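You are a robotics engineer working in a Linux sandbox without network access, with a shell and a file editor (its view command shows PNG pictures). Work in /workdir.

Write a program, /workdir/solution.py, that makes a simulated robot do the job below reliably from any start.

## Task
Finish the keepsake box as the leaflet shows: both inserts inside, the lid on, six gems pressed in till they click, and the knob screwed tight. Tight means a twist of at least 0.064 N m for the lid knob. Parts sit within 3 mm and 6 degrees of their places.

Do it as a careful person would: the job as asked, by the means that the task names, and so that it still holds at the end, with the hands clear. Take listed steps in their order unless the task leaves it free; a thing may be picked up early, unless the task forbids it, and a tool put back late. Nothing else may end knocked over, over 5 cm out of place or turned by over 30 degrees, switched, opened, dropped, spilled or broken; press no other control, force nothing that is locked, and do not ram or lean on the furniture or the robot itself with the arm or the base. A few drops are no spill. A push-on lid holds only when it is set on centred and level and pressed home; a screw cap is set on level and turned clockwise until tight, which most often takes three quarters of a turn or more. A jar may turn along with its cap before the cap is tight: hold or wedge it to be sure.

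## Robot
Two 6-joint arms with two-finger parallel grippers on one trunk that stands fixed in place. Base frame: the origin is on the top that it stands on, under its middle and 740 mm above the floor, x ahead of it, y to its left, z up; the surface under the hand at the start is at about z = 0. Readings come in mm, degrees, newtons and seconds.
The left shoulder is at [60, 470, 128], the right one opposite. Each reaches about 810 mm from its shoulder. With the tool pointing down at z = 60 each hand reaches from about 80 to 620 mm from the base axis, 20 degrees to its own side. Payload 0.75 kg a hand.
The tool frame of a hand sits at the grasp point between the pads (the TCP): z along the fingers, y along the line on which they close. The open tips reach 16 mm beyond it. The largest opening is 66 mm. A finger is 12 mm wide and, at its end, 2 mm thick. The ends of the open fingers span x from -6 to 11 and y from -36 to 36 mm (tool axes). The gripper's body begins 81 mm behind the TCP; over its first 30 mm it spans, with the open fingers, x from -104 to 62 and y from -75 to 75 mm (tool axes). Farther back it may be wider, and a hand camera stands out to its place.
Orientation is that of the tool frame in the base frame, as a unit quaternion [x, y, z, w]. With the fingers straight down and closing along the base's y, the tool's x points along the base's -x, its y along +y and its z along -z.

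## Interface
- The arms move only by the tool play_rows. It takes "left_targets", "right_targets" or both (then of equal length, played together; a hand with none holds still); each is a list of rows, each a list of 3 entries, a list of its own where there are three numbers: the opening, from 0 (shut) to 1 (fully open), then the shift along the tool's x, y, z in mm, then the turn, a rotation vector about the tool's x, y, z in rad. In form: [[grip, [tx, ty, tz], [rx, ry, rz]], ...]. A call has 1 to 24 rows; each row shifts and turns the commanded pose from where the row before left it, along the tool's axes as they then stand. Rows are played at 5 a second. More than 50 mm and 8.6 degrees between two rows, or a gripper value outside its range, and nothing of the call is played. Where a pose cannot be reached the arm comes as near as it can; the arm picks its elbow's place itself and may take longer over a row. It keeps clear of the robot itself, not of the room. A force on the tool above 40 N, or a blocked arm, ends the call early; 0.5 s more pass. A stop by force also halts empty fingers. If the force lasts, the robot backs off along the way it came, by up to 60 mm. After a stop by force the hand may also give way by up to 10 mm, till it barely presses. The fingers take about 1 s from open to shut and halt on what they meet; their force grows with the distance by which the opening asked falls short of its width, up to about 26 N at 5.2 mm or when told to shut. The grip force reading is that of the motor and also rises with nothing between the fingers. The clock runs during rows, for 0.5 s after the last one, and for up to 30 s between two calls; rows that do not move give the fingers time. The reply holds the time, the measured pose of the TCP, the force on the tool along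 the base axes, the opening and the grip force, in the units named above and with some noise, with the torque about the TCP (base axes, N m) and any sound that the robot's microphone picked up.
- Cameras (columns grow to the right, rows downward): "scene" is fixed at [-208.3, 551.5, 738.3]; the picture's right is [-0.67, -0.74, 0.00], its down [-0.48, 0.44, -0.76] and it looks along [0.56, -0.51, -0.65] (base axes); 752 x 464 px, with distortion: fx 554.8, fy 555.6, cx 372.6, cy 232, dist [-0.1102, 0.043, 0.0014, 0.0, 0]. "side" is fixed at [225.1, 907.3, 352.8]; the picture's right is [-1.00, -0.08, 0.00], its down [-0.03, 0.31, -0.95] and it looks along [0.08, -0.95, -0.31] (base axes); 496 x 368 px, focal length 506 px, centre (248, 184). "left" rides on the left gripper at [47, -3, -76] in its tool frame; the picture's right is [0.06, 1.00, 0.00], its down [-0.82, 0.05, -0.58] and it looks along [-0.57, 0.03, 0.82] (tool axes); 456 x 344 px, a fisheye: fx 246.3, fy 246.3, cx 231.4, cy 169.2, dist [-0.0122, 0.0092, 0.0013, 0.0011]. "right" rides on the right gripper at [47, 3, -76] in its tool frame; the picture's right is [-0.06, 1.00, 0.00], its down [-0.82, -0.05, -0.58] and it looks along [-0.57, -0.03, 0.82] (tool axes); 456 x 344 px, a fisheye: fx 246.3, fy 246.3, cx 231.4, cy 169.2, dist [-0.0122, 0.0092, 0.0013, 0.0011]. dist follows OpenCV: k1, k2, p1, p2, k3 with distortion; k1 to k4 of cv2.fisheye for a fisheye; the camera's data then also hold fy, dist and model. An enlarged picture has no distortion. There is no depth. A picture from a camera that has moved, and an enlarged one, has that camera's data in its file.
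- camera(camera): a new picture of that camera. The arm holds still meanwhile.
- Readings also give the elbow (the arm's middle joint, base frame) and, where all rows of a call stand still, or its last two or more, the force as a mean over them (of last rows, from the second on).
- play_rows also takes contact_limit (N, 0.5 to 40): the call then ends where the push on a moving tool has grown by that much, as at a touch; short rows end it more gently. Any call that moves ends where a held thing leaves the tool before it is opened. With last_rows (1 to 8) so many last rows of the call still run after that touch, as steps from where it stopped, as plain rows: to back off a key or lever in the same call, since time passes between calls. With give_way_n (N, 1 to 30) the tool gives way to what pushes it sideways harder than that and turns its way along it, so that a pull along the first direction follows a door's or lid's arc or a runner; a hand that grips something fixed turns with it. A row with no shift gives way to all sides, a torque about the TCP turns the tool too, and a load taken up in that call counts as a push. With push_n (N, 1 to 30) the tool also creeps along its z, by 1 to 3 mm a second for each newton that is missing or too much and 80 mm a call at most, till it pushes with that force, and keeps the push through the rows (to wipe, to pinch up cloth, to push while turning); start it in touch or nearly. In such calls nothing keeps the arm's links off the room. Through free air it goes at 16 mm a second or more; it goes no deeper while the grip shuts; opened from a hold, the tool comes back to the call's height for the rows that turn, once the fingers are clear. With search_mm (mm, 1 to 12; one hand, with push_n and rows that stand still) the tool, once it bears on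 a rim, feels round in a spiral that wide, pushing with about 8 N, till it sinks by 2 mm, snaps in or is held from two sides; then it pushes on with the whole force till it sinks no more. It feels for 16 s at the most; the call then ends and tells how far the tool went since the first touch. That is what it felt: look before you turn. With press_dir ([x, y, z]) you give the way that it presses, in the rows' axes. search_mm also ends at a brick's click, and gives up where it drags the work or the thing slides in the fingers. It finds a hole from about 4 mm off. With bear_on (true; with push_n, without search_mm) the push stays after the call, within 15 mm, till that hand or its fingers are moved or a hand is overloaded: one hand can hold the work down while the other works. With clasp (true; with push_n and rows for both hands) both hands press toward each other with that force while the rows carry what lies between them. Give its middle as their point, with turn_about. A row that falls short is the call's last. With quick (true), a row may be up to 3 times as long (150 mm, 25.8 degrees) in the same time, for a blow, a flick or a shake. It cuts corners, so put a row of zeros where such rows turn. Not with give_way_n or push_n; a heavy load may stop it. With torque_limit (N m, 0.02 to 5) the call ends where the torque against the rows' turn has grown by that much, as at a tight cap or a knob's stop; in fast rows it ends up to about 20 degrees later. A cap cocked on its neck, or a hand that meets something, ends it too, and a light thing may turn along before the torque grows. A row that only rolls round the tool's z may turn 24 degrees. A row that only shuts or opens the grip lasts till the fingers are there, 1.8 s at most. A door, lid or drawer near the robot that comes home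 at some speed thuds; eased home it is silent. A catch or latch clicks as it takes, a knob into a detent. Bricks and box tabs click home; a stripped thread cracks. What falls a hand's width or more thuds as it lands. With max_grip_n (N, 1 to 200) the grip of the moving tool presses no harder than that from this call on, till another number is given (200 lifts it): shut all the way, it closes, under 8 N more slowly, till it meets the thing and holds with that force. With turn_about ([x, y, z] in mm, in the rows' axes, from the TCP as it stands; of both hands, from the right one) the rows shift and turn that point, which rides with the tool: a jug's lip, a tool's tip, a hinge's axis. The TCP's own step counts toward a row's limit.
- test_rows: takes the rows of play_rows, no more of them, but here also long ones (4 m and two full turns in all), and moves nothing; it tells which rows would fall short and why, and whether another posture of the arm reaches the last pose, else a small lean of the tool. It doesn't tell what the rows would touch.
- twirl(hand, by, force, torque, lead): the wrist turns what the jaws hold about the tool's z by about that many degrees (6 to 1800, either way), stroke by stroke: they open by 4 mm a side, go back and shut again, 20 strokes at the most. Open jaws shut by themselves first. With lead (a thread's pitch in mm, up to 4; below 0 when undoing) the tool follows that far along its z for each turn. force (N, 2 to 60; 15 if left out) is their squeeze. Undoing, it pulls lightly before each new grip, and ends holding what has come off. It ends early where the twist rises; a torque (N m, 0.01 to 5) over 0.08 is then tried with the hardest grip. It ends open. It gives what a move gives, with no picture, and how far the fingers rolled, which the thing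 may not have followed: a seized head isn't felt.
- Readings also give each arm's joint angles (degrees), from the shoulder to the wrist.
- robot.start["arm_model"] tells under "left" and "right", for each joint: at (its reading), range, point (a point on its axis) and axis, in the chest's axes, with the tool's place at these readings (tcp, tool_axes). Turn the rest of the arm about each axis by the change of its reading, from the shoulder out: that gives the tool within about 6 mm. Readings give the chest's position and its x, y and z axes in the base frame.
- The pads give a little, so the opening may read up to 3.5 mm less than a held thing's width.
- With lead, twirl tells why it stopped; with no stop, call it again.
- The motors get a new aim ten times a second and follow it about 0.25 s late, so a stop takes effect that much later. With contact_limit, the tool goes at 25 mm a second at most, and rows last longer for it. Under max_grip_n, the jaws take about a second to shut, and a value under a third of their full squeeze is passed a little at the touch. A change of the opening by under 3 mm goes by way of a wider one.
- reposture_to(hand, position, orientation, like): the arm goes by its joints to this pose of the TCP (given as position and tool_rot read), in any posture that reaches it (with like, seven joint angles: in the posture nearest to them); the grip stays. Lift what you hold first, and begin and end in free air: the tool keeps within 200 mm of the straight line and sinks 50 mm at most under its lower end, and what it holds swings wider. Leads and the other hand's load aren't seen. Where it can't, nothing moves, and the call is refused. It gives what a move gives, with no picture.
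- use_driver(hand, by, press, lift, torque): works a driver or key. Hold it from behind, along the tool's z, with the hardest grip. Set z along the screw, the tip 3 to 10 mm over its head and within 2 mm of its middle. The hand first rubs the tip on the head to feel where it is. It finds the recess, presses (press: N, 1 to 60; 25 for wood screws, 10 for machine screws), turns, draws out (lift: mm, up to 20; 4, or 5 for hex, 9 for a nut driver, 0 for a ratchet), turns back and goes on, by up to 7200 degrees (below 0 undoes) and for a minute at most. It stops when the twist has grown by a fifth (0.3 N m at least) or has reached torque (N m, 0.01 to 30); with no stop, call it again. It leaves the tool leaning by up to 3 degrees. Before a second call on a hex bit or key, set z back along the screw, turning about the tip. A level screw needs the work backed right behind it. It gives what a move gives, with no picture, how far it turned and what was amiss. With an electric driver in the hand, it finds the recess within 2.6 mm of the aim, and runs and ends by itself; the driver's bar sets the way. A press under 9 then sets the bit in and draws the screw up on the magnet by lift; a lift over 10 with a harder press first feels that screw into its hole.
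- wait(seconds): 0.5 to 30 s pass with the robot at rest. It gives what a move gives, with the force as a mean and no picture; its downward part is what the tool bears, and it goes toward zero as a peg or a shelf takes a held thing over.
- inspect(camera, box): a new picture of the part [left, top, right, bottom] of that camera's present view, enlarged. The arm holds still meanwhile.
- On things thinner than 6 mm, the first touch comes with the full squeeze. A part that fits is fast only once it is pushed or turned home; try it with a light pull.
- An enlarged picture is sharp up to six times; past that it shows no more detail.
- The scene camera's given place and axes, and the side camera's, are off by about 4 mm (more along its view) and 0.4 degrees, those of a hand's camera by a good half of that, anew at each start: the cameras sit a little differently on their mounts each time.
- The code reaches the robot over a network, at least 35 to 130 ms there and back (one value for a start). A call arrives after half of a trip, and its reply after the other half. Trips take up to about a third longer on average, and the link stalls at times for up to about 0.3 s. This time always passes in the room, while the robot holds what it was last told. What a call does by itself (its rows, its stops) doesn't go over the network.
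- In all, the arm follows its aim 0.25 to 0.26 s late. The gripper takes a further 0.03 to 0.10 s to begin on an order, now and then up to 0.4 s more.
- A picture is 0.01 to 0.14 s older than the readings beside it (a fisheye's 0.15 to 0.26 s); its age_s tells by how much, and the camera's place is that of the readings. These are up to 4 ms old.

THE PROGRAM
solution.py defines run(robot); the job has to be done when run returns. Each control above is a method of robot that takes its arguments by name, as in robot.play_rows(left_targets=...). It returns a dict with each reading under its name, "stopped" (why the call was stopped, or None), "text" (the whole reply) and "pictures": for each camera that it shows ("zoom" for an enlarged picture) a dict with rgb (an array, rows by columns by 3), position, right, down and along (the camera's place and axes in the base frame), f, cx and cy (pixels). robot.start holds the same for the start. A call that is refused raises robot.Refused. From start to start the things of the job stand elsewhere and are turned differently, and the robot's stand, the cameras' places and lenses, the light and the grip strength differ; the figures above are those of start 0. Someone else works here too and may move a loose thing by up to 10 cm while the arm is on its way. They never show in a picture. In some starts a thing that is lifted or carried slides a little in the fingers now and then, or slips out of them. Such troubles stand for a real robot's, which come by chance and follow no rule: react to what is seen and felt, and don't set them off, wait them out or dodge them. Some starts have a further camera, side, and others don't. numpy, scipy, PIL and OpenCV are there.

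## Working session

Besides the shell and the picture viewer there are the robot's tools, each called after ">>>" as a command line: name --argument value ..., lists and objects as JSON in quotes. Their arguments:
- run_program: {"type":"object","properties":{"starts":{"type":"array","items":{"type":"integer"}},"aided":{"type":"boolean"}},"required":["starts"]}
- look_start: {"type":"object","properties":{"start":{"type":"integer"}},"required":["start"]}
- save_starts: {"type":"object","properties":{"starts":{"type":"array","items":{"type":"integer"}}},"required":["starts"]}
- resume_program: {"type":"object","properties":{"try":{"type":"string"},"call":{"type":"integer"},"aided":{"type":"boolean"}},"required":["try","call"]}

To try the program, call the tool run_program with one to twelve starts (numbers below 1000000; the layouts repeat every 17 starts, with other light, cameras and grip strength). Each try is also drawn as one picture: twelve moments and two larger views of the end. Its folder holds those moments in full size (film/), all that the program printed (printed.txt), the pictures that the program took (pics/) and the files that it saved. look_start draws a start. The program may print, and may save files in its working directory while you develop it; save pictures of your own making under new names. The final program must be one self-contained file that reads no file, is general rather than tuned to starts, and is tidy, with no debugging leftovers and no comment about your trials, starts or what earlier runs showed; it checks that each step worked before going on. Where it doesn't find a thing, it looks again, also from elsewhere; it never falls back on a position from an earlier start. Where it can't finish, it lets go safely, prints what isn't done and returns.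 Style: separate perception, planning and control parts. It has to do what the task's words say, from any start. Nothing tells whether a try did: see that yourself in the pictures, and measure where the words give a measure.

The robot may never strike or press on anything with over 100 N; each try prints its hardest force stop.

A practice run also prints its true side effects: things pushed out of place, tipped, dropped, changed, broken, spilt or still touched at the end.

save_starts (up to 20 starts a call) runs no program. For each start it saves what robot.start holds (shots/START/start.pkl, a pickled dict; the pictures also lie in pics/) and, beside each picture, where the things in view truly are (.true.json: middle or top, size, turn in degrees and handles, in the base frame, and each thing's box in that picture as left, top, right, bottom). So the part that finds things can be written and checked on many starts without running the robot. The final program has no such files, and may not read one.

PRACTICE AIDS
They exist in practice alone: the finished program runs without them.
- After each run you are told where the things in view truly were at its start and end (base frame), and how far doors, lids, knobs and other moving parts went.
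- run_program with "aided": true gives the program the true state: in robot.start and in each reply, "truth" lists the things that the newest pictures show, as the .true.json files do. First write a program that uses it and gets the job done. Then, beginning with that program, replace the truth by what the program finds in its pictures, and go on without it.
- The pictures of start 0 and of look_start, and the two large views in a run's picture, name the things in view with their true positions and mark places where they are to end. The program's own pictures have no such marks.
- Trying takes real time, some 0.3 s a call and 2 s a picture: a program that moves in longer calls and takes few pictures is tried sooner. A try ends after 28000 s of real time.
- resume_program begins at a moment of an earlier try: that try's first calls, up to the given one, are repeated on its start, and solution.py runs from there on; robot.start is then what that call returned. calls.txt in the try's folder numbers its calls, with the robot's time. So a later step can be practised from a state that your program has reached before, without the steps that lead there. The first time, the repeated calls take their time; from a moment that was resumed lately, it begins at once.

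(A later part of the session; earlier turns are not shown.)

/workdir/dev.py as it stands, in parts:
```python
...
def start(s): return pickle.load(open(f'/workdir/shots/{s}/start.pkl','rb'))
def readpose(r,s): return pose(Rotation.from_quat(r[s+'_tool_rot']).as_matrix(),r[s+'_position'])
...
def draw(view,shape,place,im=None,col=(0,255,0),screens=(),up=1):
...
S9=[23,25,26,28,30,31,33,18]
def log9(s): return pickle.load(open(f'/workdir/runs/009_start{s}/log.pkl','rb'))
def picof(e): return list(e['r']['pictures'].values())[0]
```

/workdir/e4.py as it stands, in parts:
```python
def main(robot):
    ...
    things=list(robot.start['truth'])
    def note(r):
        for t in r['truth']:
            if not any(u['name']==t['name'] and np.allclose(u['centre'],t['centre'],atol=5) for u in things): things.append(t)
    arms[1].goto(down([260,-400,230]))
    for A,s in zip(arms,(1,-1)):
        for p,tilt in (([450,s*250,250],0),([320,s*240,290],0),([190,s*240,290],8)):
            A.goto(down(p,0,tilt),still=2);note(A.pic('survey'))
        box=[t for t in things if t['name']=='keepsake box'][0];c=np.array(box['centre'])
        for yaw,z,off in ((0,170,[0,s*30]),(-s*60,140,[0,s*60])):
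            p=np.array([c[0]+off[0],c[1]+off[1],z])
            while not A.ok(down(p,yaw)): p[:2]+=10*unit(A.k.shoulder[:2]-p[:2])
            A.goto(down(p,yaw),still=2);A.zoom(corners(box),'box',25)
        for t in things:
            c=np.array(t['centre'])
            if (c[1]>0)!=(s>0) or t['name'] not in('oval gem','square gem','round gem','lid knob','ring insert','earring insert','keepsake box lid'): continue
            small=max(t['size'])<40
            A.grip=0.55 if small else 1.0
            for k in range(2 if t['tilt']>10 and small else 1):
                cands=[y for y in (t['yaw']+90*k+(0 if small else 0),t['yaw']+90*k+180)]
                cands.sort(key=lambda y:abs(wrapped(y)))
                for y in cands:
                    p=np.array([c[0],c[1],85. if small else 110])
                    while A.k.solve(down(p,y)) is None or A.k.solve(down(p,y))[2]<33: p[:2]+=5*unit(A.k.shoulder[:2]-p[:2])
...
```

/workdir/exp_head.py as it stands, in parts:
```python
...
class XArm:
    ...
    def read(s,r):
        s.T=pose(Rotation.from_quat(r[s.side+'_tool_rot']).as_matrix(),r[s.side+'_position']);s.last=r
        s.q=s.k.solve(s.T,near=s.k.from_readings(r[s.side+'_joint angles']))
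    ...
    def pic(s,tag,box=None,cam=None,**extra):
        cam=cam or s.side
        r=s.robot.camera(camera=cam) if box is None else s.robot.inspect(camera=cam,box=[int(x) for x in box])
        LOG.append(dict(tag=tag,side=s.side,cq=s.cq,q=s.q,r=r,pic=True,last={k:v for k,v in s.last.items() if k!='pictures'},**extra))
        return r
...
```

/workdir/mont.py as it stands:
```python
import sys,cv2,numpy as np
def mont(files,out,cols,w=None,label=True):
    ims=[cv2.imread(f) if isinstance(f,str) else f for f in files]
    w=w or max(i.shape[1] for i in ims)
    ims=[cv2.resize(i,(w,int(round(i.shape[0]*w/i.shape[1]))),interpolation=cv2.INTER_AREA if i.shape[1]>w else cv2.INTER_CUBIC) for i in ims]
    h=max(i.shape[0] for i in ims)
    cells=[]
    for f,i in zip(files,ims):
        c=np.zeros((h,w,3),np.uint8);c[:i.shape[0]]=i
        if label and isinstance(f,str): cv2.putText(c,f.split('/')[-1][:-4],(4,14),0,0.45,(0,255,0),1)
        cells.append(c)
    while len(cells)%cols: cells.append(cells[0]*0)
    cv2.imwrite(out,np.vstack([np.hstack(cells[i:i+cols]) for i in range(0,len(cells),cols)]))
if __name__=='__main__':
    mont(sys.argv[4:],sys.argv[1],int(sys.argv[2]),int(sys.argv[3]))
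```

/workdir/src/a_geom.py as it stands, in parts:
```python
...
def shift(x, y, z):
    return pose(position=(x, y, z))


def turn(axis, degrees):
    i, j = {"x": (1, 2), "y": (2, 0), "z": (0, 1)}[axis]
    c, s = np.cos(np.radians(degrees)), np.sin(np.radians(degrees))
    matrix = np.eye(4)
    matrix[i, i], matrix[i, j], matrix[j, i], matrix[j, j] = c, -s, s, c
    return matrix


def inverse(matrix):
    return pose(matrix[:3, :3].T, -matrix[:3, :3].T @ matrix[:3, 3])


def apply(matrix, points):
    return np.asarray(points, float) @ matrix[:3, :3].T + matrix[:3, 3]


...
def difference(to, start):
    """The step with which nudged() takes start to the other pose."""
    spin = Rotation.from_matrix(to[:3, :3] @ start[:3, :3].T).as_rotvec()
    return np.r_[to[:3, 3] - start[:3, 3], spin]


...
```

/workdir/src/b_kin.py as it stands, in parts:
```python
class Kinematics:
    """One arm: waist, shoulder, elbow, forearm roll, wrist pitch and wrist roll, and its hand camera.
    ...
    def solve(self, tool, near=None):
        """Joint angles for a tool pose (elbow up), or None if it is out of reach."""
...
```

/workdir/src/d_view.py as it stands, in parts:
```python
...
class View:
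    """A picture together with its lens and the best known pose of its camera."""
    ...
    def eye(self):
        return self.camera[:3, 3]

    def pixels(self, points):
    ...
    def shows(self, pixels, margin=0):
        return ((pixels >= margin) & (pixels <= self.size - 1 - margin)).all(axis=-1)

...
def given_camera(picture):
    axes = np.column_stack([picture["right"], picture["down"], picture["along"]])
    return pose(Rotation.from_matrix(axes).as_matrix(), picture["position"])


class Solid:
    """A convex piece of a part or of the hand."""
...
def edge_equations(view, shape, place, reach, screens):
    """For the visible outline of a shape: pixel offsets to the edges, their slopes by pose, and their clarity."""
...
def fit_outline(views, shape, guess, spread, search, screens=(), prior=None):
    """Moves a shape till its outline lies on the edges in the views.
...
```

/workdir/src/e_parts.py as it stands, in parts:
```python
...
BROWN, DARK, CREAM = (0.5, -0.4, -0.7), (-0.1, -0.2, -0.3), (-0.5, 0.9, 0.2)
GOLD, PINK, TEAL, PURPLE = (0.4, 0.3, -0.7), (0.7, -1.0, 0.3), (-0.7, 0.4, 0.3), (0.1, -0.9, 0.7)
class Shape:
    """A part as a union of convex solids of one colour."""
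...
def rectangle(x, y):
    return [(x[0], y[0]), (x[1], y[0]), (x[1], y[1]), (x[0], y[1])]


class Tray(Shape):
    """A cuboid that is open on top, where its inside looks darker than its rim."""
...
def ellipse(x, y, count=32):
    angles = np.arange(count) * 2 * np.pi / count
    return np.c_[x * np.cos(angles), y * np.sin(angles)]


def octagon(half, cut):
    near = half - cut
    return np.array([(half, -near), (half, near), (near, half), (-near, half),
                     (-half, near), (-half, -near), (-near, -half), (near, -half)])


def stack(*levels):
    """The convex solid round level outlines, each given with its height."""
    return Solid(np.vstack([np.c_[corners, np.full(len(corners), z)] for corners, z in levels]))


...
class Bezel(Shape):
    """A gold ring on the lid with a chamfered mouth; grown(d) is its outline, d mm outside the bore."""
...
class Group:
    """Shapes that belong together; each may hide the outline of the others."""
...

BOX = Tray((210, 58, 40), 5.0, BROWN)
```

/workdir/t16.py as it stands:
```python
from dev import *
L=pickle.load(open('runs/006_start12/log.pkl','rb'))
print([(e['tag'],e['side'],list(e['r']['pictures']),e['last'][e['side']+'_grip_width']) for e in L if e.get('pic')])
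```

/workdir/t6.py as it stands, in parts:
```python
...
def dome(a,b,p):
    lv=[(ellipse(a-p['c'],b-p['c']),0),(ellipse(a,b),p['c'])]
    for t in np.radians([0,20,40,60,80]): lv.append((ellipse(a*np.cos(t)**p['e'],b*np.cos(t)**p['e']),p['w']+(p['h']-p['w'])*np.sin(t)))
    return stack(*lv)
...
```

View /workdir/v/a.png

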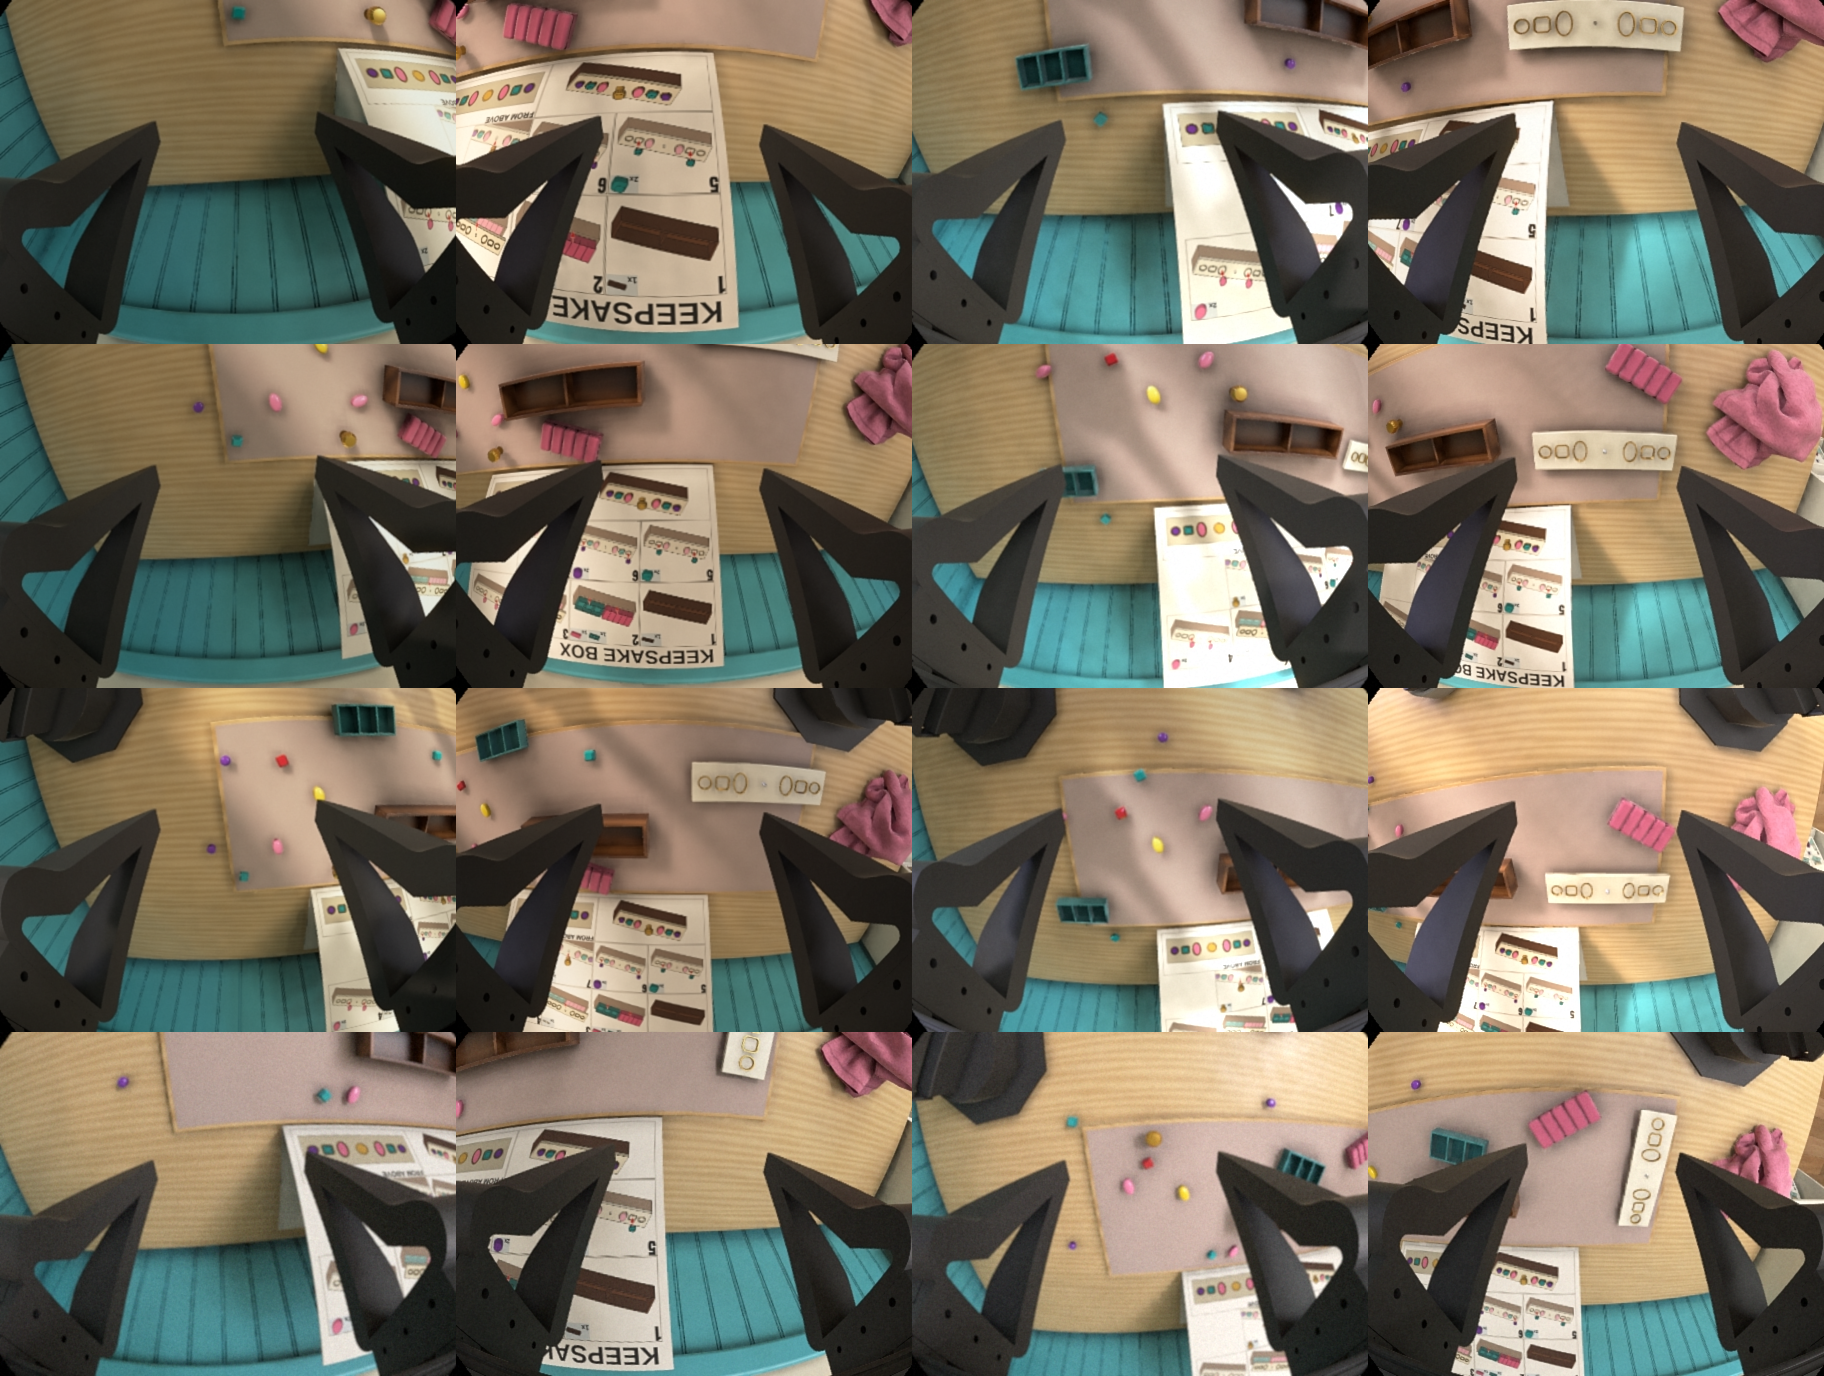

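```bash
cd /workdir; python3 - <<'EOF'
s=open('src/e_parts.py').read()
s=s[:s.index('BOX = Tray')]
s+='''def dome(x, y):
    """A gem with an upright elliptic wall and a rounded crown."""
    crown = [(ellipse(x * np.cos(t), y * np.cos(t)), 8.5 + 4.5 * np.sin(t)) for t in np.radians([0, 20, 40, 60, 80])]
    return stack((ellipse(x - 0.5, y - 0.5), 0), (ellipse(x, y), 0.5), *crown)


def lid_shape():
    top, foot, bevel = LID_TOP, LID_PLUG, 0.5
    full, small = rectangle((-105, 105), (-29, 29)), rectangle((bevel - 105, 105 - bevel), (bevel - 29, 29 - bevel))
    slab = Shape([stack((small, foot), (full, foot + bevel), (full, top - bevel), (small, top))], CREAM, 2.5)
    bores = {"oval": lambda d: ellipse(8.55 + d, 14.1 + d), "square": lambda d: octagon(8.37 + d, 2.35 + 0.586 * d),
             "round": lambda d: ellipse(8 + d, 8 + d)}
    return Group(slab, [Bezel(bore, np.array([end * BEZEL_AT[cut], 0]), top, BEZEL_HEIGHT, 1.8, 1.2)
                        for cut, bore in bores.items() for end in (-1, 1)], 1.0)


def ring_insert_shape():
    levels = [(0, 0, 0), (0, 0, 10), (0.85, 1, 20), (4.4, 4.4, 24)]
    return Shape([stack(*[(rectangle((x - 48, 48 - x), (y - 23, 23 - y)), z) for x, y, z in levels])], PINK, 1.5)


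def knob_shape():
    def lathed(*profile):
        return stack(*[(ellipse(r, r), z) for r, z in profile])
    return Shape([lathed((7.9, 0), (6.4, 11.6)), lathed((7, 11.6), (11.8, 18), (11.8, 25), (9, 29))], GOLD)


class Fingertips(Shape):
    """The ends of both fingers at an opening, in the tool frame."""

    def __init__(self, width):
        corners = [(x * side, y + width / 2, z) for side in (-1, 1)
                   for x, y, z in ((5.2, 0, TIP), (5.2, 1.6, TIP), (15.2, 3, -14), (12.8, 11.4, -14))]
        super().__init__([Solid(np.array(corners) * [1, side, 1]) for side in (-1, 1)], DARK)

    def contours(self, eye, spacing):
        return [(points[points[:, 2] > -5], along[points[:, 2] > -5], colour)
                for points, along, colour in super().contours(eye, spacing)]


TIP = 16.0
FINGER = Solid([(x * side, y, z) for side in (-1, 1) for x, y, z in (
    (5.2, 0, TIP), (5.2, 1.6, TIP), (15.2, 1, -14), (13.2, 11.4, -14), (27, 3, -50), (23, 26, -50))])

LID_PLUG, LID_TOP, BEZEL_HEIGHT = 5.0, 13.7, 3.75
BEZEL_AT = {"oval": 36.2, "square": 62.3, "round": 87.4}
BOX = Tray((210, 58, 40), 5.0, BROWN)
LID = lid_shape()
RING_INSERT = ring_insert_shape()
EARRING_INSERT = Tray((96, 46, 22), 2.8, TEAL)
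OVAL = Shape([dome(13.5, 8)], PINK)
SQUARE = Shape([stack((octagon(8, 1.9), 0), (octagon(8, 1.9), 8.5), (octagon(5.1, 1.4), 13))], TEAL)
ROUND = Shape([dome(7.5, 7.5)], PURPLE)
KNOB = knob_shape()


def fingers(tool, width):
    return [(FINGER, tool @ turn("z", angle) @ shift(0, width / 2, 0)) for angle in (0, 180)]
'''
open('src/e_parts.py','w').write(s)
EOF
cat > t17.py <<'EOF'
from dev import *
ims=[]
for s in S9:
    st,L=log9(s)
    for side in('left','right'):
        k=Kinematics(st,side)
        E=[e for e in L if e.get('pic') and e['tag']=='survey' and e['side']==side]
        w=np.mean([e['last'][side+'_grip_width'] for e in E])
        V=[View(picof(e),k.mount) for e in E]
        f=fit_outline(V,Fingertips(w),np.eye(4),[2,2,2,.1,.1,.1],4)
        each=[fit_outline([v],Fingertips(w),f.place,[2,2,2,.1,.1,.1],1,prior=np.eye(4)).place[:3,3] for v in V]
        print(s,side,round(w,1),f.place[:3,3],round(f.support,2),f.count,np.std(each,0),np.sqrt(np.diag(np.linalg.inv(f.information[:3,:3]))))
        if s in(25,31):
            im=draw(V[1],Fingertips(w),f.place,up=2,col=(0,0,255))
            for so,wh in fingers(f.place,w): draw(V[1],Shape([so],DARK),wh,im,up=2)
            ims.append(im)
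mont(ims,'v/a.png',2,912)
EOF
python3 t17.py
```

```text
23 left 66.0 [ 5.51  1.   -5.43] 0.88 240 [0.52 0.64 1.59] [0.09 0.07 0.23]
23 right 66.0 [ 5.01 -0.37 -1.24] 0.93 222 [0.01 0.01 0.02] [0.09 0.06 0.23]
25 left 66.1 [ 3.43 -2.27 -2.96] 0.88 225 [0.08 0.04 0.08] [0.09 0.07 0.23]
25 right 66.1 [ 4.5   2.56 -1.42] 0.9 222 [0.09 0.02 0.04] [0.1  0.06 0.23]
26 left 66.1 [ 5.34 -0.68 -4.66] 0.91 237 [0.01 0.03 0.08] [0.09 0.06 0.22]
26 right 66.1 [ 3.78 -1.4   1.45] 0.87 216 [0.08 0.03 0.2 ] [0.1  0.07 0.26]
28 left 66.0 [ 4.    0.56 -2.77] 0.94 225 [0.02 0.01 0.05] [0.09 0.06 0.22]
28 right 66.0 [ 2.58 -0.34 -0.16] 0.96 222 [0.04 0.   0.09] [0.09 0.06 0.23]
30 left 66.0 [-0.86  0.62  2.49] 0.92 222 [0.02 0.01 0.02] [0.1  0.07 0.26]
30 right 66.0 [1.21 0.45 1.36] 0.94 213 [0.02 0.01 0.07] [0.1  0.07 0.26]
31 left 66.0 [2.7  1.56 3.2 ] 0.88 210 [0.03 0.01 0.2 ] [0.11 0.07 0.28]
31 right 66.0 [-0.47 -0.79  2.21] 0.97 225 [0.01 0.01 0.08] [0.1  0.07 0.25]
33 left 66.0 [ 3.07  1.4  -0.59] 0.89 219 [0.02 0.01 0.01] [0.1  0.07 0.25]
33 right 66.0 [0.81 0.16 1.69] 0.95 213 [0.07 0.06 0.19] [0.1  0.07 0.25]
18 left 66.0 [2.32 0.78 2.54] 0.91 210 [0.02 0.01 0.15] [0.1  0.07 0.27]
18 right 66.0 [1.3  1.57 0.2 ] 0.95 216 [0.   0.   0.02] [0.09 0.06 0.23]
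```

View /workdir/v/a.png

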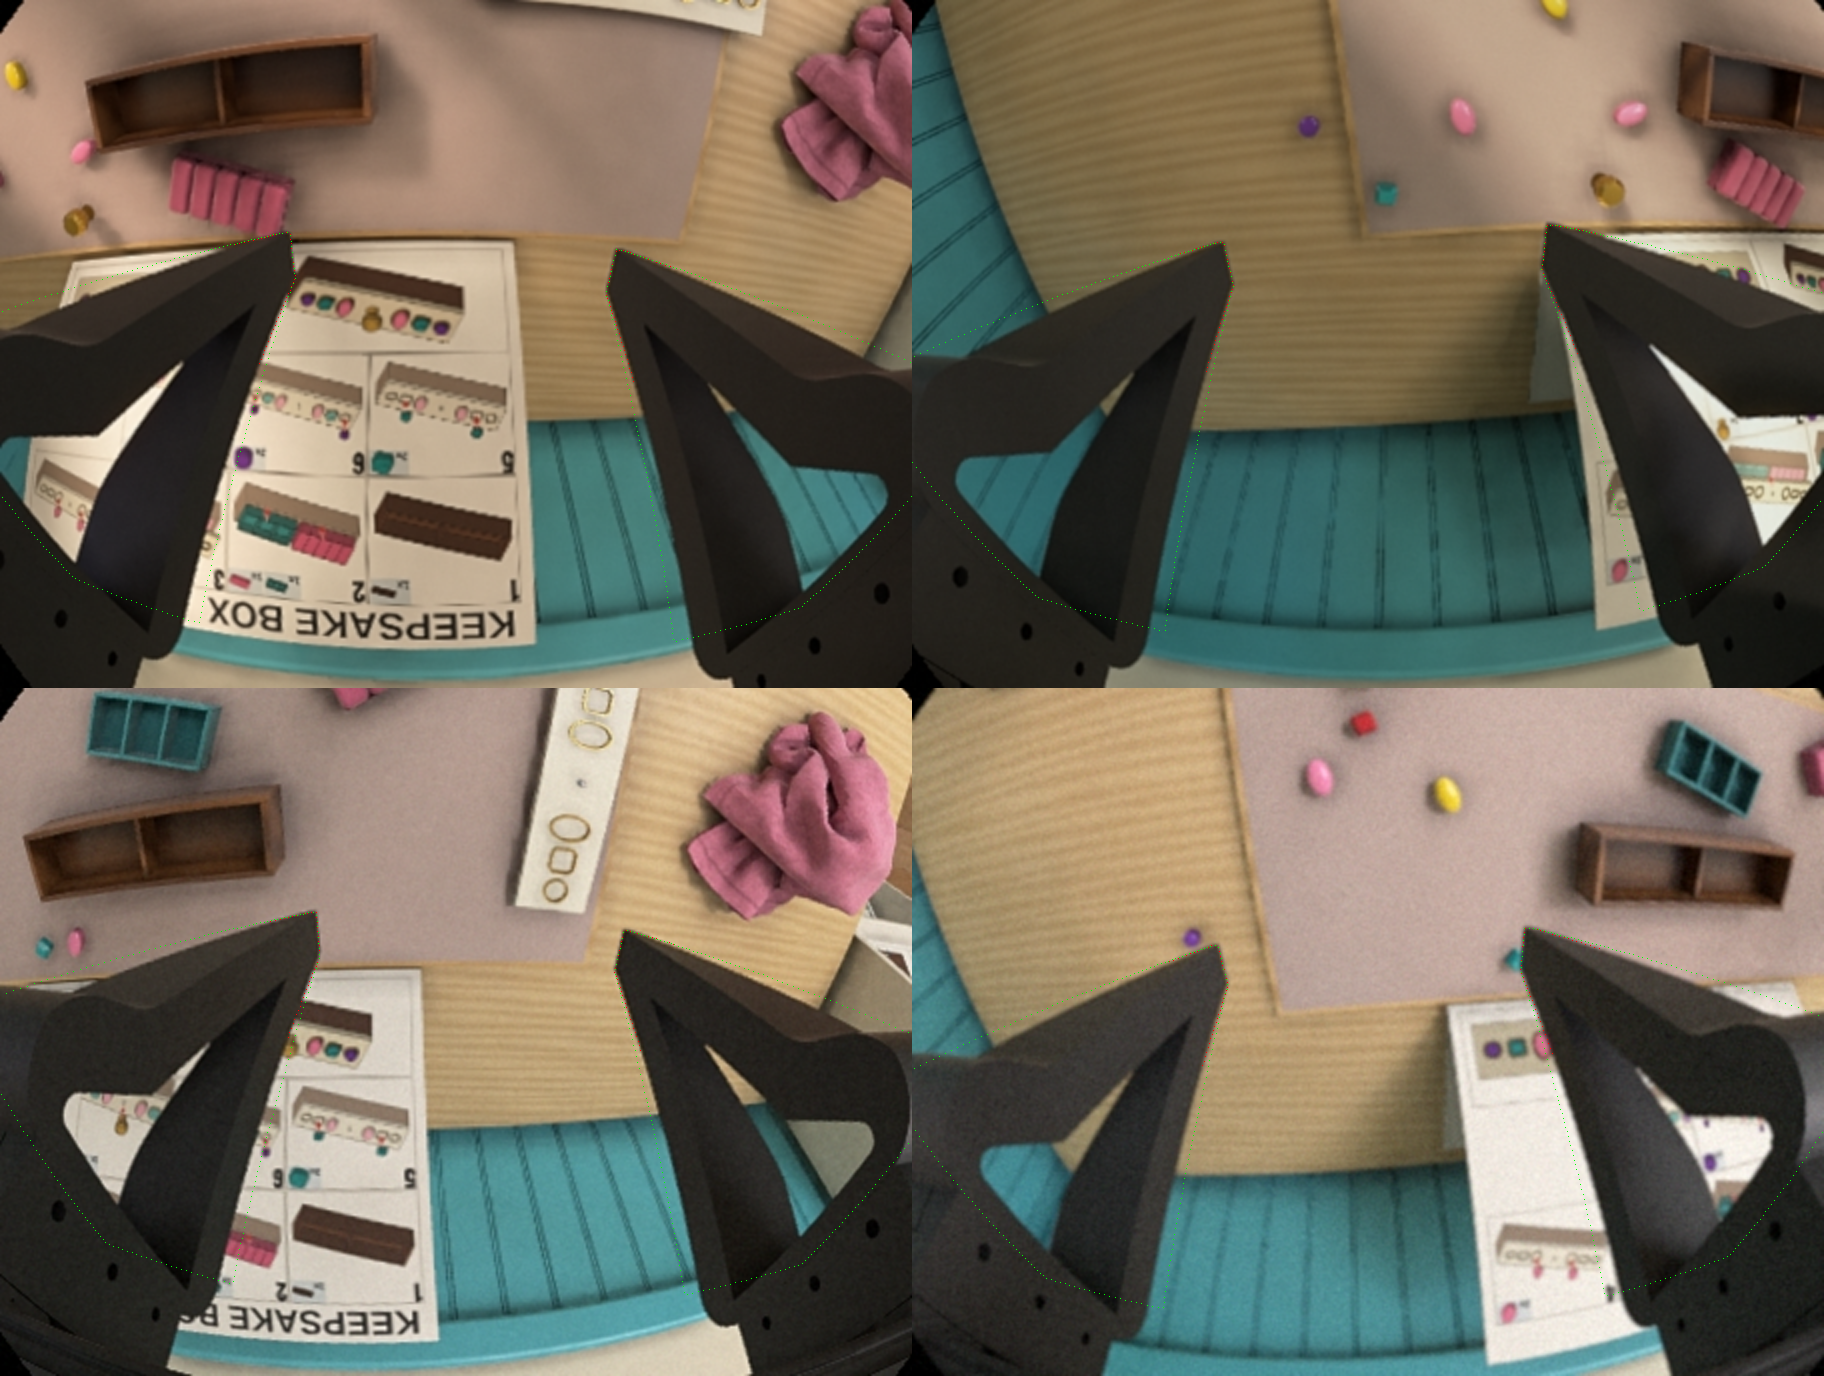

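```bash
cd /workdir; cat > t18.py <<'EOF'
from dev import *
def one(s,st):
    o=[]
    for side in('left','right'):
        k=Kinematics(st,side);p=st['pictures'][side]
        d=difference(inverse(readpose(st,side))@given_camera(p),k.mount);d[3:]=np.degrees(d[3:])
        f=fit_outline([View(p,k.mount)],Fingertips(st[side+'_grip_width']),np.eye(4),[3,3,3,.1,.1,.1],5)
        g=fit_outline([View(p,k.mount)],Fingertips(st[side+'_grip_width']),f.place,[5,5,5,3,3,3],1,prior=np.eye(4))
        e=difference(inverse(g.place)@k.mount,k.mount);e[3:]=np.degrees(e[3:])
        o+=[d[:3].round(1),p['f'],f.place[:3,3].round(1),round(f.support,2),e.round(1),round(g.support,2),'|']
    print(s,*o)
for s in range(0,17): one(s,start(s))
for s in S9: one(s,log9(s)[0])
EOF
python3 t18.py
```

```text
0 [1.  1.1 0.4] 246.3 [ 3.2 -2.7 -1. ] 0.77 [-1.5  1.1  1.9 -0.5 -1.3 -0.7] 0.77 | [-0.6  0.1 -0.3] 246.3 [0.5 0.2 0.4] 0.68 [ 0.9 -2.5  1.8 -0.2 -0.9 -1.6] 0.76 |
1 [-1.1 -0.   0.2] 246.3 [ 1.  -2.2  4.6] 0.96 [ 0.   1.3 -4.2 -0.4 -0.7 -0.2] 0.97 | [ 0.2 -0.5  0.1] 246.3 [ 3.2 -0.4  0.7] 0.54 [-1.8 -0.5  0.5 -0.3 -1.1 -0.3] 0.56 |
2 [-0.1  1.6  0.4] 246.3 [ 6.3 -0.9 -1.7] 0.9 [-4.9  0.6  2.5 -0.3 -1.1  0.1] 0.91 | [-0.5 -0.5 -0.1] 246.3 [1.2 2.3 1.9] 0.98 [-0.6 -2.3 -1.6  0.  -0.4 -0. ] 0.98 |
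3 [-0.5 -1.2  0.1] 246.3 [ 4.6  0.4 -1.2] 0.78 [-2.9  0.2  3.1 -0.3 -1.1  0.9] 0.81 | [ 0.4  0.2 -0.3] 246.3 [ 3.2 -0.8 -1. ] 0.84 [-1.8  2.4  1.9  0.5 -1.2  0.8] 0.78 |
4 [ 0.1 -1.5  0.3] 246.3 [ 3.6 -0.7  1.4] 0.54 [-2.4  0.6  0.2 -0.1 -1.2 -0.2] 0.57 | [0.2 0.5 0.2] 246.3 [ 2.3 -2.9  2. ] 0.81 [-0.3  3.5 -0.8  0.2 -1.5  0.2] 0.82 |
5 [0.6 1.2 0.3] 246.3 [4.7 0.9 1. ] 0.78 [-3.1 -2.5 -0.1 -0.4 -1.3 -0.8] 0.8 | [-0.7 -0.  -0.2] 246.3 [ 0.7 -0.9 -0.2] 0.66 [-0.8  3.1  0.3  0.8 -0.   0.8] 0.67 |
6 [0.4 1.1 0. ] 246.3 [ 4.4 -0.2 -0.3] 0.93 [-2.9 -0.2  1.3 -0.1 -1.1 -0.2] 0.95 | [-0.5 -0.3 -0.3] 246.3 [ 2.9  1.8 -1.5] 0.81 [-1.9 -2.7  1.9 -0.3 -0.8 -0.4] 0.82 |
7 [ 0.2  0.9 -0.1] 246.3 [2.8 0.1 3.3] 0.95 [-1.1 -0.2 -2.4 -0.  -1.2 -0.1] 0.97 | [-0.5  0.   0.1] 246.3 [ 4.   0.  -2.3] 0.95 [-2.8  0.5  3.2  0.3 -1.   0. ] 0.97 |
8 [ 0.3  0.8 -0.2] 246.3 [ 6.2 -1.7 -3.1] 0.9 [-4.8  0.5  4.1 -0.5 -1.1 -0.4] 0.92 | [-0.5 -0.3 -0.1] 246.3 [ 4.3 -0.7  1.3] 0.52 [-3.  -0.5 -1.3 -0.4 -0.8 -0.5] 0.53 |
9 [-0.2  1.2  0.2] 246.3 [-1.4  0.3  2.4] 0.87 [ 3.3 -0.5 -1.4 -0.2 -1.4  0. ] 0.9 | [-0.6 -0.6 -0.2] 246.3 [ 1.6 -1.7  1.6] 0.82 [ 0.3  2.6 -0.6  0.2 -1.4  0.5] 0.83 |
10 [-0.4 -1.4  0.3] 246.3 [ 2.4  0.2 -2.2] 0.97 [-1.  -0.9  3.1 -0.4 -1.  -0.1] 0.98 | [ 0.7  0.1 -0.2] 246.3 [ 4.1 -0.2  2.9] 0.94 [-1.9  0.1 -1.7 -0.1 -1.5  0.1] 0.97 |
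11 [ 0.8 -1.1 -0.1] 246.3 [4.7 0.1 1.7] 0.52 [-3.   1.1 -0.2  0.3 -1.3  0.5] 0.53 | [-0.1  0.5 -0.1] 246.3 [ 2.2 -0.9  1.3] 0.8 [-0.3  1.6 -0.1  0.2 -1.4  0.3] 0.82 |
12 [1.2 1.4 0.2] 246.3 [ 1.4 -0.6  3. ] 0.88 [ 0.3  0.1 -2.  -0.1 -1.1 -0.3] 0.91 | [-0.7 -0.3 -0. ] 246.3 [ 1.7  0.6 -0.8] 0.98 [-0.6 -0.2  1.5  0.2 -0.8  0.2] 0.99 |
13 [1.  1.3 0.2] 246.3 [ 5.8  0.7 -1.3] 0.91 [-3.6 -1.9  2.9 -0.5 -1.7 -0.4] 0.96 | [-0.5  0.1  0.2] 246.3 [ 1.5 -0.5 -0.1] 0.96 [-0.5  0.2  0.8 -0.2 -0.8 -0. ] 0.97 |
14 [-1.3 -0.   0.3] 246.3 [ 5.4 -1.  -2.5] 0.94 [-3.7 -0.4  3.6 -0.6 -1.3 -0.4] 0.97 | [ 0.4 -0.2 -0.2] 246.3 [ 2.  -2.9 -0. ] 0.96 [-1.2  3.1  0.5 -0.1 -0.5  0.3] 0.98 |
15 [ 0.9 -0.7 -0.2] 246.3 [ 4.9 -1.8 -1.3] 0.91 [-3.1  0.8  2.4 -0.5 -1.4 -0.2] 0.93 | [ 0.1  0.4 -0. ] 246.3 [ 1.8  0.7 -0.1] 0.83 [ 0.  -0.2  1.3  0.2 -1.3  0.1] 0.85 |
16 [ 0.4 -1.6  0.2] 246.3 [2.8 1.5 0.3] 0.95 [-1.5 -2.   0.6 -0.1 -1.  -0.2] 0.97 | [ 0.2  0.5 -0. ] 246.3 [3.7 0.9 0.1] 0.95 [-2.2 -0.5  0.6  0.3 -1.1 -0.1] 0.97 |
23 [-0.3 -0.8  0.3] 246.3 [ 5.5  1.  -5.3] 0.91 [-4.  -2.3  6.6 -0.5 -1.2 -0.4] 0.94 | [ 0.3  0.3 -0.3] 246.3 [ 5.  -0.4 -1.2] 0.89 [-4.2 -0.1  1.7 -0.2 -0.6 -0.2] 0.87 |
25 [ 1.9 -0.5  0.1] 246.3 [ 3.4 -2.3 -2.9] 0.89 [-2.3  1.   3.7 -0.6 -0.9 -0.3] 0.91 | [-0.3  0.8 -0.1] 246.3 [ 4.4  2.5 -1.2] 0.9 [-2.4 -0.2  2.6  0.9 -1.5  0.9] 0.96 |
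26 [1.2 0.1 0.2] 246.3 [3.4 1.  0.3] 0.5 [-2.   0.6  1.   0.3 -0.7  1.2] 0.51 | [-0.   0.3 -0.1] 246.3 [ 3.7 -1.4  1. ] 0.76 [-1.7 -0.8  1.2 -0.3 -1.3 -1.4] 0.82 |
28 [ 0.2 -1.7  0.2] 246.3 [ 4.   0.6 -3.2] 0.77 [-2.4 -1.9  4.  -0.3 -1.3 -0.8] 0.73 | [ 0.7  0.7 -0.2] 246.3 [ 2.6 -0.3 -0.4] 0.84 [-1.3  0.8  1.2  0.2 -1.   0.2] 0.78 |
30 [0.2 1.4 0.3] 246.3 [-0.8  0.6  2.5] 0.96 [ 1.8 -1.5 -1.8 -0.2 -0.7 -0.4] 0.97 | [-0.6 -0.1 -0.2] 246.3 [1.2 0.4 1.3] 0.96 [-0.1 -0.4 -0.7  0.1 -0.8 -0. ] 0.97 |
31 [1.5 0.3 0. ] 246.3 [2.6 1.6 3. ] 0.85 [-0.9 -2.6 -2.1 -0.4 -1.3 -0.3] 0.87 | [-0.5  0.4 -0. ] 246.3 [-0.5 -0.8  2.3] 0.97 [ 1.2  0.4 -2.  -0.2 -0.5 -0.1] 0.97 |
33 [0.9 1.7 0.2] 246.3 [ 3.   1.4 -0.6] 0.96 [-1.4 -2.   1.7 -0.3 -1.2 -0.1] 0.98 | [-0.9 -0.1 -0.2] 246.3 [0.8 0.2 1.7] 0.97 [ 0.  -0.3 -1.3 -0.1 -0.6  0.2] 0.98 |
18 [0.5 1.6 0.1] 246.3 [2.3 0.8 2.6] 0.76 [-1.3 -2.9 -2.  -0.8 -0.8 -0.7] 0.78 | [-0.6 -0.5  0. ] 246.3 [1.3 1.6 0.2] 0.95 [ 0.1 -1.2  0.7  0.2 -1.   0.1] 0.96 |
```

```bash
cd /workdir; cat > t19.py <<'EOF'
from dev import *
class FT(Shape):
    def __init__(s,p,w):
        c=np.array([(p['a'],0,16),(p['b'],0,16),(p['a'],p['t'],16),(p['b'],p['t'],16),(p['c'],p['yc'],-14),(p['d'],3,-14),(p['e'],p['ye'],-14),(p['c']+2,11.4,-14)])+[0,w/2,0]
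        super().__init__([Solid(c*[1,sd,1]) for sd in(-1,1)],DARK)
    def contours(s,eye,sp): return [(a[a[:,2]>-5],b[a[:,2]>-5],c) for a,b,c in super().contours(eye,sp)]
sets=[]
for s in S9:
    st,L=log9(s)
    for side in('left','right'):
        k=Kinematics(st,side)
        E=[e for e in L if e.get('pic') and e['side']==side and e['tag']=='survey']
        sets.append([(View(picof(e),k.mount),e['last'][side+'_grip_width']) for e in E[::2]])
L=pickle.load(open('runs/006_start12/log.pkl','rb'))
k=Kinematics(start(12),'right')
multi=[(View(picof(e),k.mount),e['last']['right_grip_width']) for e in L if e.get('pic') and e['tag']=='grip' and e['side']=='right']
sets+=[multi]*4
p=dict(a=-2.2,b=8.2,t=1.6,c=-12.2,yc=3,d=18.2,e=15.8,ye=11.4)
offs=[fit_outline([S[0][0]],FT(p,S[0][1]),np.eye(4),[3,3,3,.05,.05,.05],6).place[:3,3] for S in sets]
def cost(pp,offs):
    c=0;new=[]
    for S,off in list(zip(sets,offs))[:17]:
        E=[edge_equations(v,FT(pp,w),shift(*off),3,()) for v,w in S]
        o,s,cl=(np.concatenate([e[k] for e in E]) for k in range(3));s=s[:,:3]
        w=cl/(1+(o/1.0)**2);st=np.linalg.solve((s*w[:,None]).T@s+np.eye(3),s.T@(w*o))
        c+=(cl*np.exp(-.5*((o-s@st)/0.6)**2)).sum()/len(o)*(6 if S is multi else 1);new.append(off+st)
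    return -c/22,new
for h in (.4,.2,.1):
    for i in range(2): c0,offs=cost(p,offs)
    for k in ('b','t','c','yc','e','ye'):
        for sg in(1,-1):
            while True:
                c1=cost({**p,k:p[k]+sg*h},offs)[0]
                if c1<c0-2e-4: c0=c1;p[k]+=sg*h
                else: break
    print(c0,{k:round(x,2) for k,x in p.items()})
O=[]
for s in range(17):
    for side in('left','right'):
        st=start(s);k=Kinematics(st,side)
        f=fit_outline([View(st['pictures'][side],k.mount)],FT(p,st[side+'_grip_width']),np.eye(4),[3,3,3,.05,.05,.05],6)
        if f.support>.75:O.append(f.place[:3,3])
O=np.array(O+offs[:16]);print(len(O),O.mean(0),O.std(0),offs[16])
EOF
python3 t19.py
```

```text
-0.8081310793171522 {'a': -2.2, 'b': 8.2, 't': 1.2, 'c': -12.2, 'yc': 3, 'd': 18.2, 'e': 15.8, 'ye': 11.4}
-0.8101834976659652 {'a': -2.2, 'b': 8.2, 't': 1.0, 'c': -12.2, 'yc': 3, 'd': 18.2, 'e': 15.8, 'ye': 11.4}
-0.8130389526488493 {'a': -2.2, 'b': 8.2, 't': 1.2, 'c': -12.2, 'yc': 2.9, 'd': 18.2, 'e': 15.7, 'ye': 11.5}
46 [ 0.19 -0.13 -0.2 ] [1.9  1.37 2.35] [-1.26  0.67 -0.38]
```

```bash
cd /workdir
python3 - <<'EOF'
s=open('src/e_parts.py').read()
a=s.index('class Fingertips');b=s.index('LID_PLUG, LID_TOP, BEZEL_HEIGHT =')
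s=s[:a]+'''def finger(*levels):
    """The finger on the +y side of a shut hand, from its half widths, and y, at heights above its tip."""
    return Solid(apply(TIPS, [(x * side, y, -back) for side in (-1, 1) for x, y, back in levels]))


class Fingertips(Shape):
    """The ends of both fingers at an opening, in the tool frame."""

    def __init__(self, width):
        end = finger((5.2, 0, 0), (5.2, 1.3, 0), (15.2, 3, 30), (12.8, 11.4, 30)).vertices + [0, width / 2, 0]
        super().__init__([Solid(end * [1, side, 1]) for side in (-1, 1)], DARK)

    def contours(self, eye, spacing):
        return [(points[points[:, 2] > -5], along[points[:, 2] > -5], colour)
                for points, along, colour in super().contours(eye, spacing)]


TIPS = shift(3, 0, 16)
FINGER = finger((5.2, 0, 0), (5.2, 1.6, 0), (15.2, 1.5, 30), (13.2, 11.4, 30), (29, 4, 72), (25, 27, 72))
'''+s[b:]
s=s.replace('''[(FINGER, tool @ turn("z", angle) @ shift(0, width / 2, 0)) for angle in (0, 180)]''','''[(FINGER, tool @ TIPS @ turn("z", angle) @ shift(0, width / 2, 0) @ inverse(TIPS)) for angle in (0, 180)]''')
open('src/e_parts.py','w').write(s)
EOF
cat > t20.py <<'EOF'
from dev import *
P=[]
def add(pic,things,tag):
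    rgb=pic['rgb'].astype(float);v=View(pic)
    for t in things:
        if 'box' not in t or t['name'] in('keepsake box project board',):continue
        l,tp,r,b=t['box']
        if r-l<4 or b-tp<4: continue
        cx,cy=(l+r)/2,(tp+b)/2;w,h=(r-l)*.22,(b-tp)*.22
        px=rgb[int(cy-h):int(cy+h)+1,int(cx-w):int(cx+w)+1].reshape(-1,3)
        P.append((t['name'],tag,np.median(px,0)))
    bx=[t for t in things if t['name']=='keepsake box project board']
    if bx:
        c=np.array(bx[0]['centre']);rng=np.random.default_rng(0)
        for name,n in(('board',6),('wood',6)):
            for i in range(n):
                X=c+(rng.uniform(-1,1,3)*[120,330,0] if name=='board' else np.array([rng.uniform(-200,200),-rng.uniform(400,500),0]))
                u=v.pixels(X)[0].astype(int)
                if v.shows(u,5): P.append((name,tag,np.median(rgb[u[1]-2:u[1]+3,u[0]-2:u[0]+3].reshape(-1,3),0)))
for s in S9:
    for e in log9(s)[1]:
        if e.get('pic') and e['tag']=='survey': add(picof(e),e['r']['truth'],s)
for s in range(17):
    for c in('left','right','scene'): add(start(s)['pictures'][c],json.load(open(f'shots/{s}/pics/000_{c}.true.json'))['things'],s)
names=sorted({p[0] for p in P});print(names)
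im=np.full((1000,1500,3),255,np.uint8)
code={'board':'-','wood':'w','earring insert':'E','keepsake box':'B','keepsake box leaflet':'f','keepsake box lid':'L','lid knob':'K','oval gem':'o','pink t-shirt':'t','red square gem':'r','ring insert':'R','round gem':'p','square gem':'s','yellow oval gem':'y'}
f=lambda a,b:(int(650+a*500),int(380-b*400))
for a in np.arange(-1.25,1.76,.25): cv2.line(im,f(a,-2),f(a,2),(220,220,220));cv2.putText(im,str(a),(f(a,0)[0],990),0,.5,(0,0,0));cv2.line(im,f(-2,-a),f(2,-a),(220,220,220));cv2.putText(im,str(-a),(0,f(0,-a)[1]),0,.5,(0,0,0))
for n,tag,c in P:
    l=np.log(c+12)
    if c.max()<60 and n!='keepsake box' and n!='earring insert': continue
    cv2.putText(im,code[n],f(l[0]-l[1],l[2]-l[1]),0,.5,tuple(float(x) for x in c[::-1]*170/c.max()),1,cv2.LINE_AA)
cv2.imwrite('v/a.png',im)
EOF
python3 t20.py
```

```text
['board', 'earring insert', 'keepsake box', 'keepsake box leaflet', 'keepsake box lid', 'lid knob', 'oval gem', 'pink t-shirt', 'red square gem', 'ring insert', 'round gem', 'square gem', 'wood', 'yellow oval gem']
numpy/_core/fromnumeric.py:3860: RuntimeWarning: Mean of empty slice.
  return _methods._mean(a, axis=axis, dtype=dtype,
numpy/_core/_methods.py:136: RuntimeWarning: invalid value encountered in divide
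  ret = um.true_divide(
Traceback (most recent call last):
  File "/workdir/t20.py", line 33, in <module>
    cv2.putText(im,code[n],f(l[0]-l[1],l[2]-l[1]),0,.5,tuple(float(x) for x in c[::-1]*170/c.max()),1,cv2.LINE_AA)
                           ~^^^^^^^^^^^^^^^^^^^^^
  File "/workdir/t20.py", line 28, in <lambda>
    f=lambda a,b:(int(650+a*500),int(380-b*400))
                  ~~~^^^^^^^^^^^
ValueError: cannot convert float NaN to integer
```

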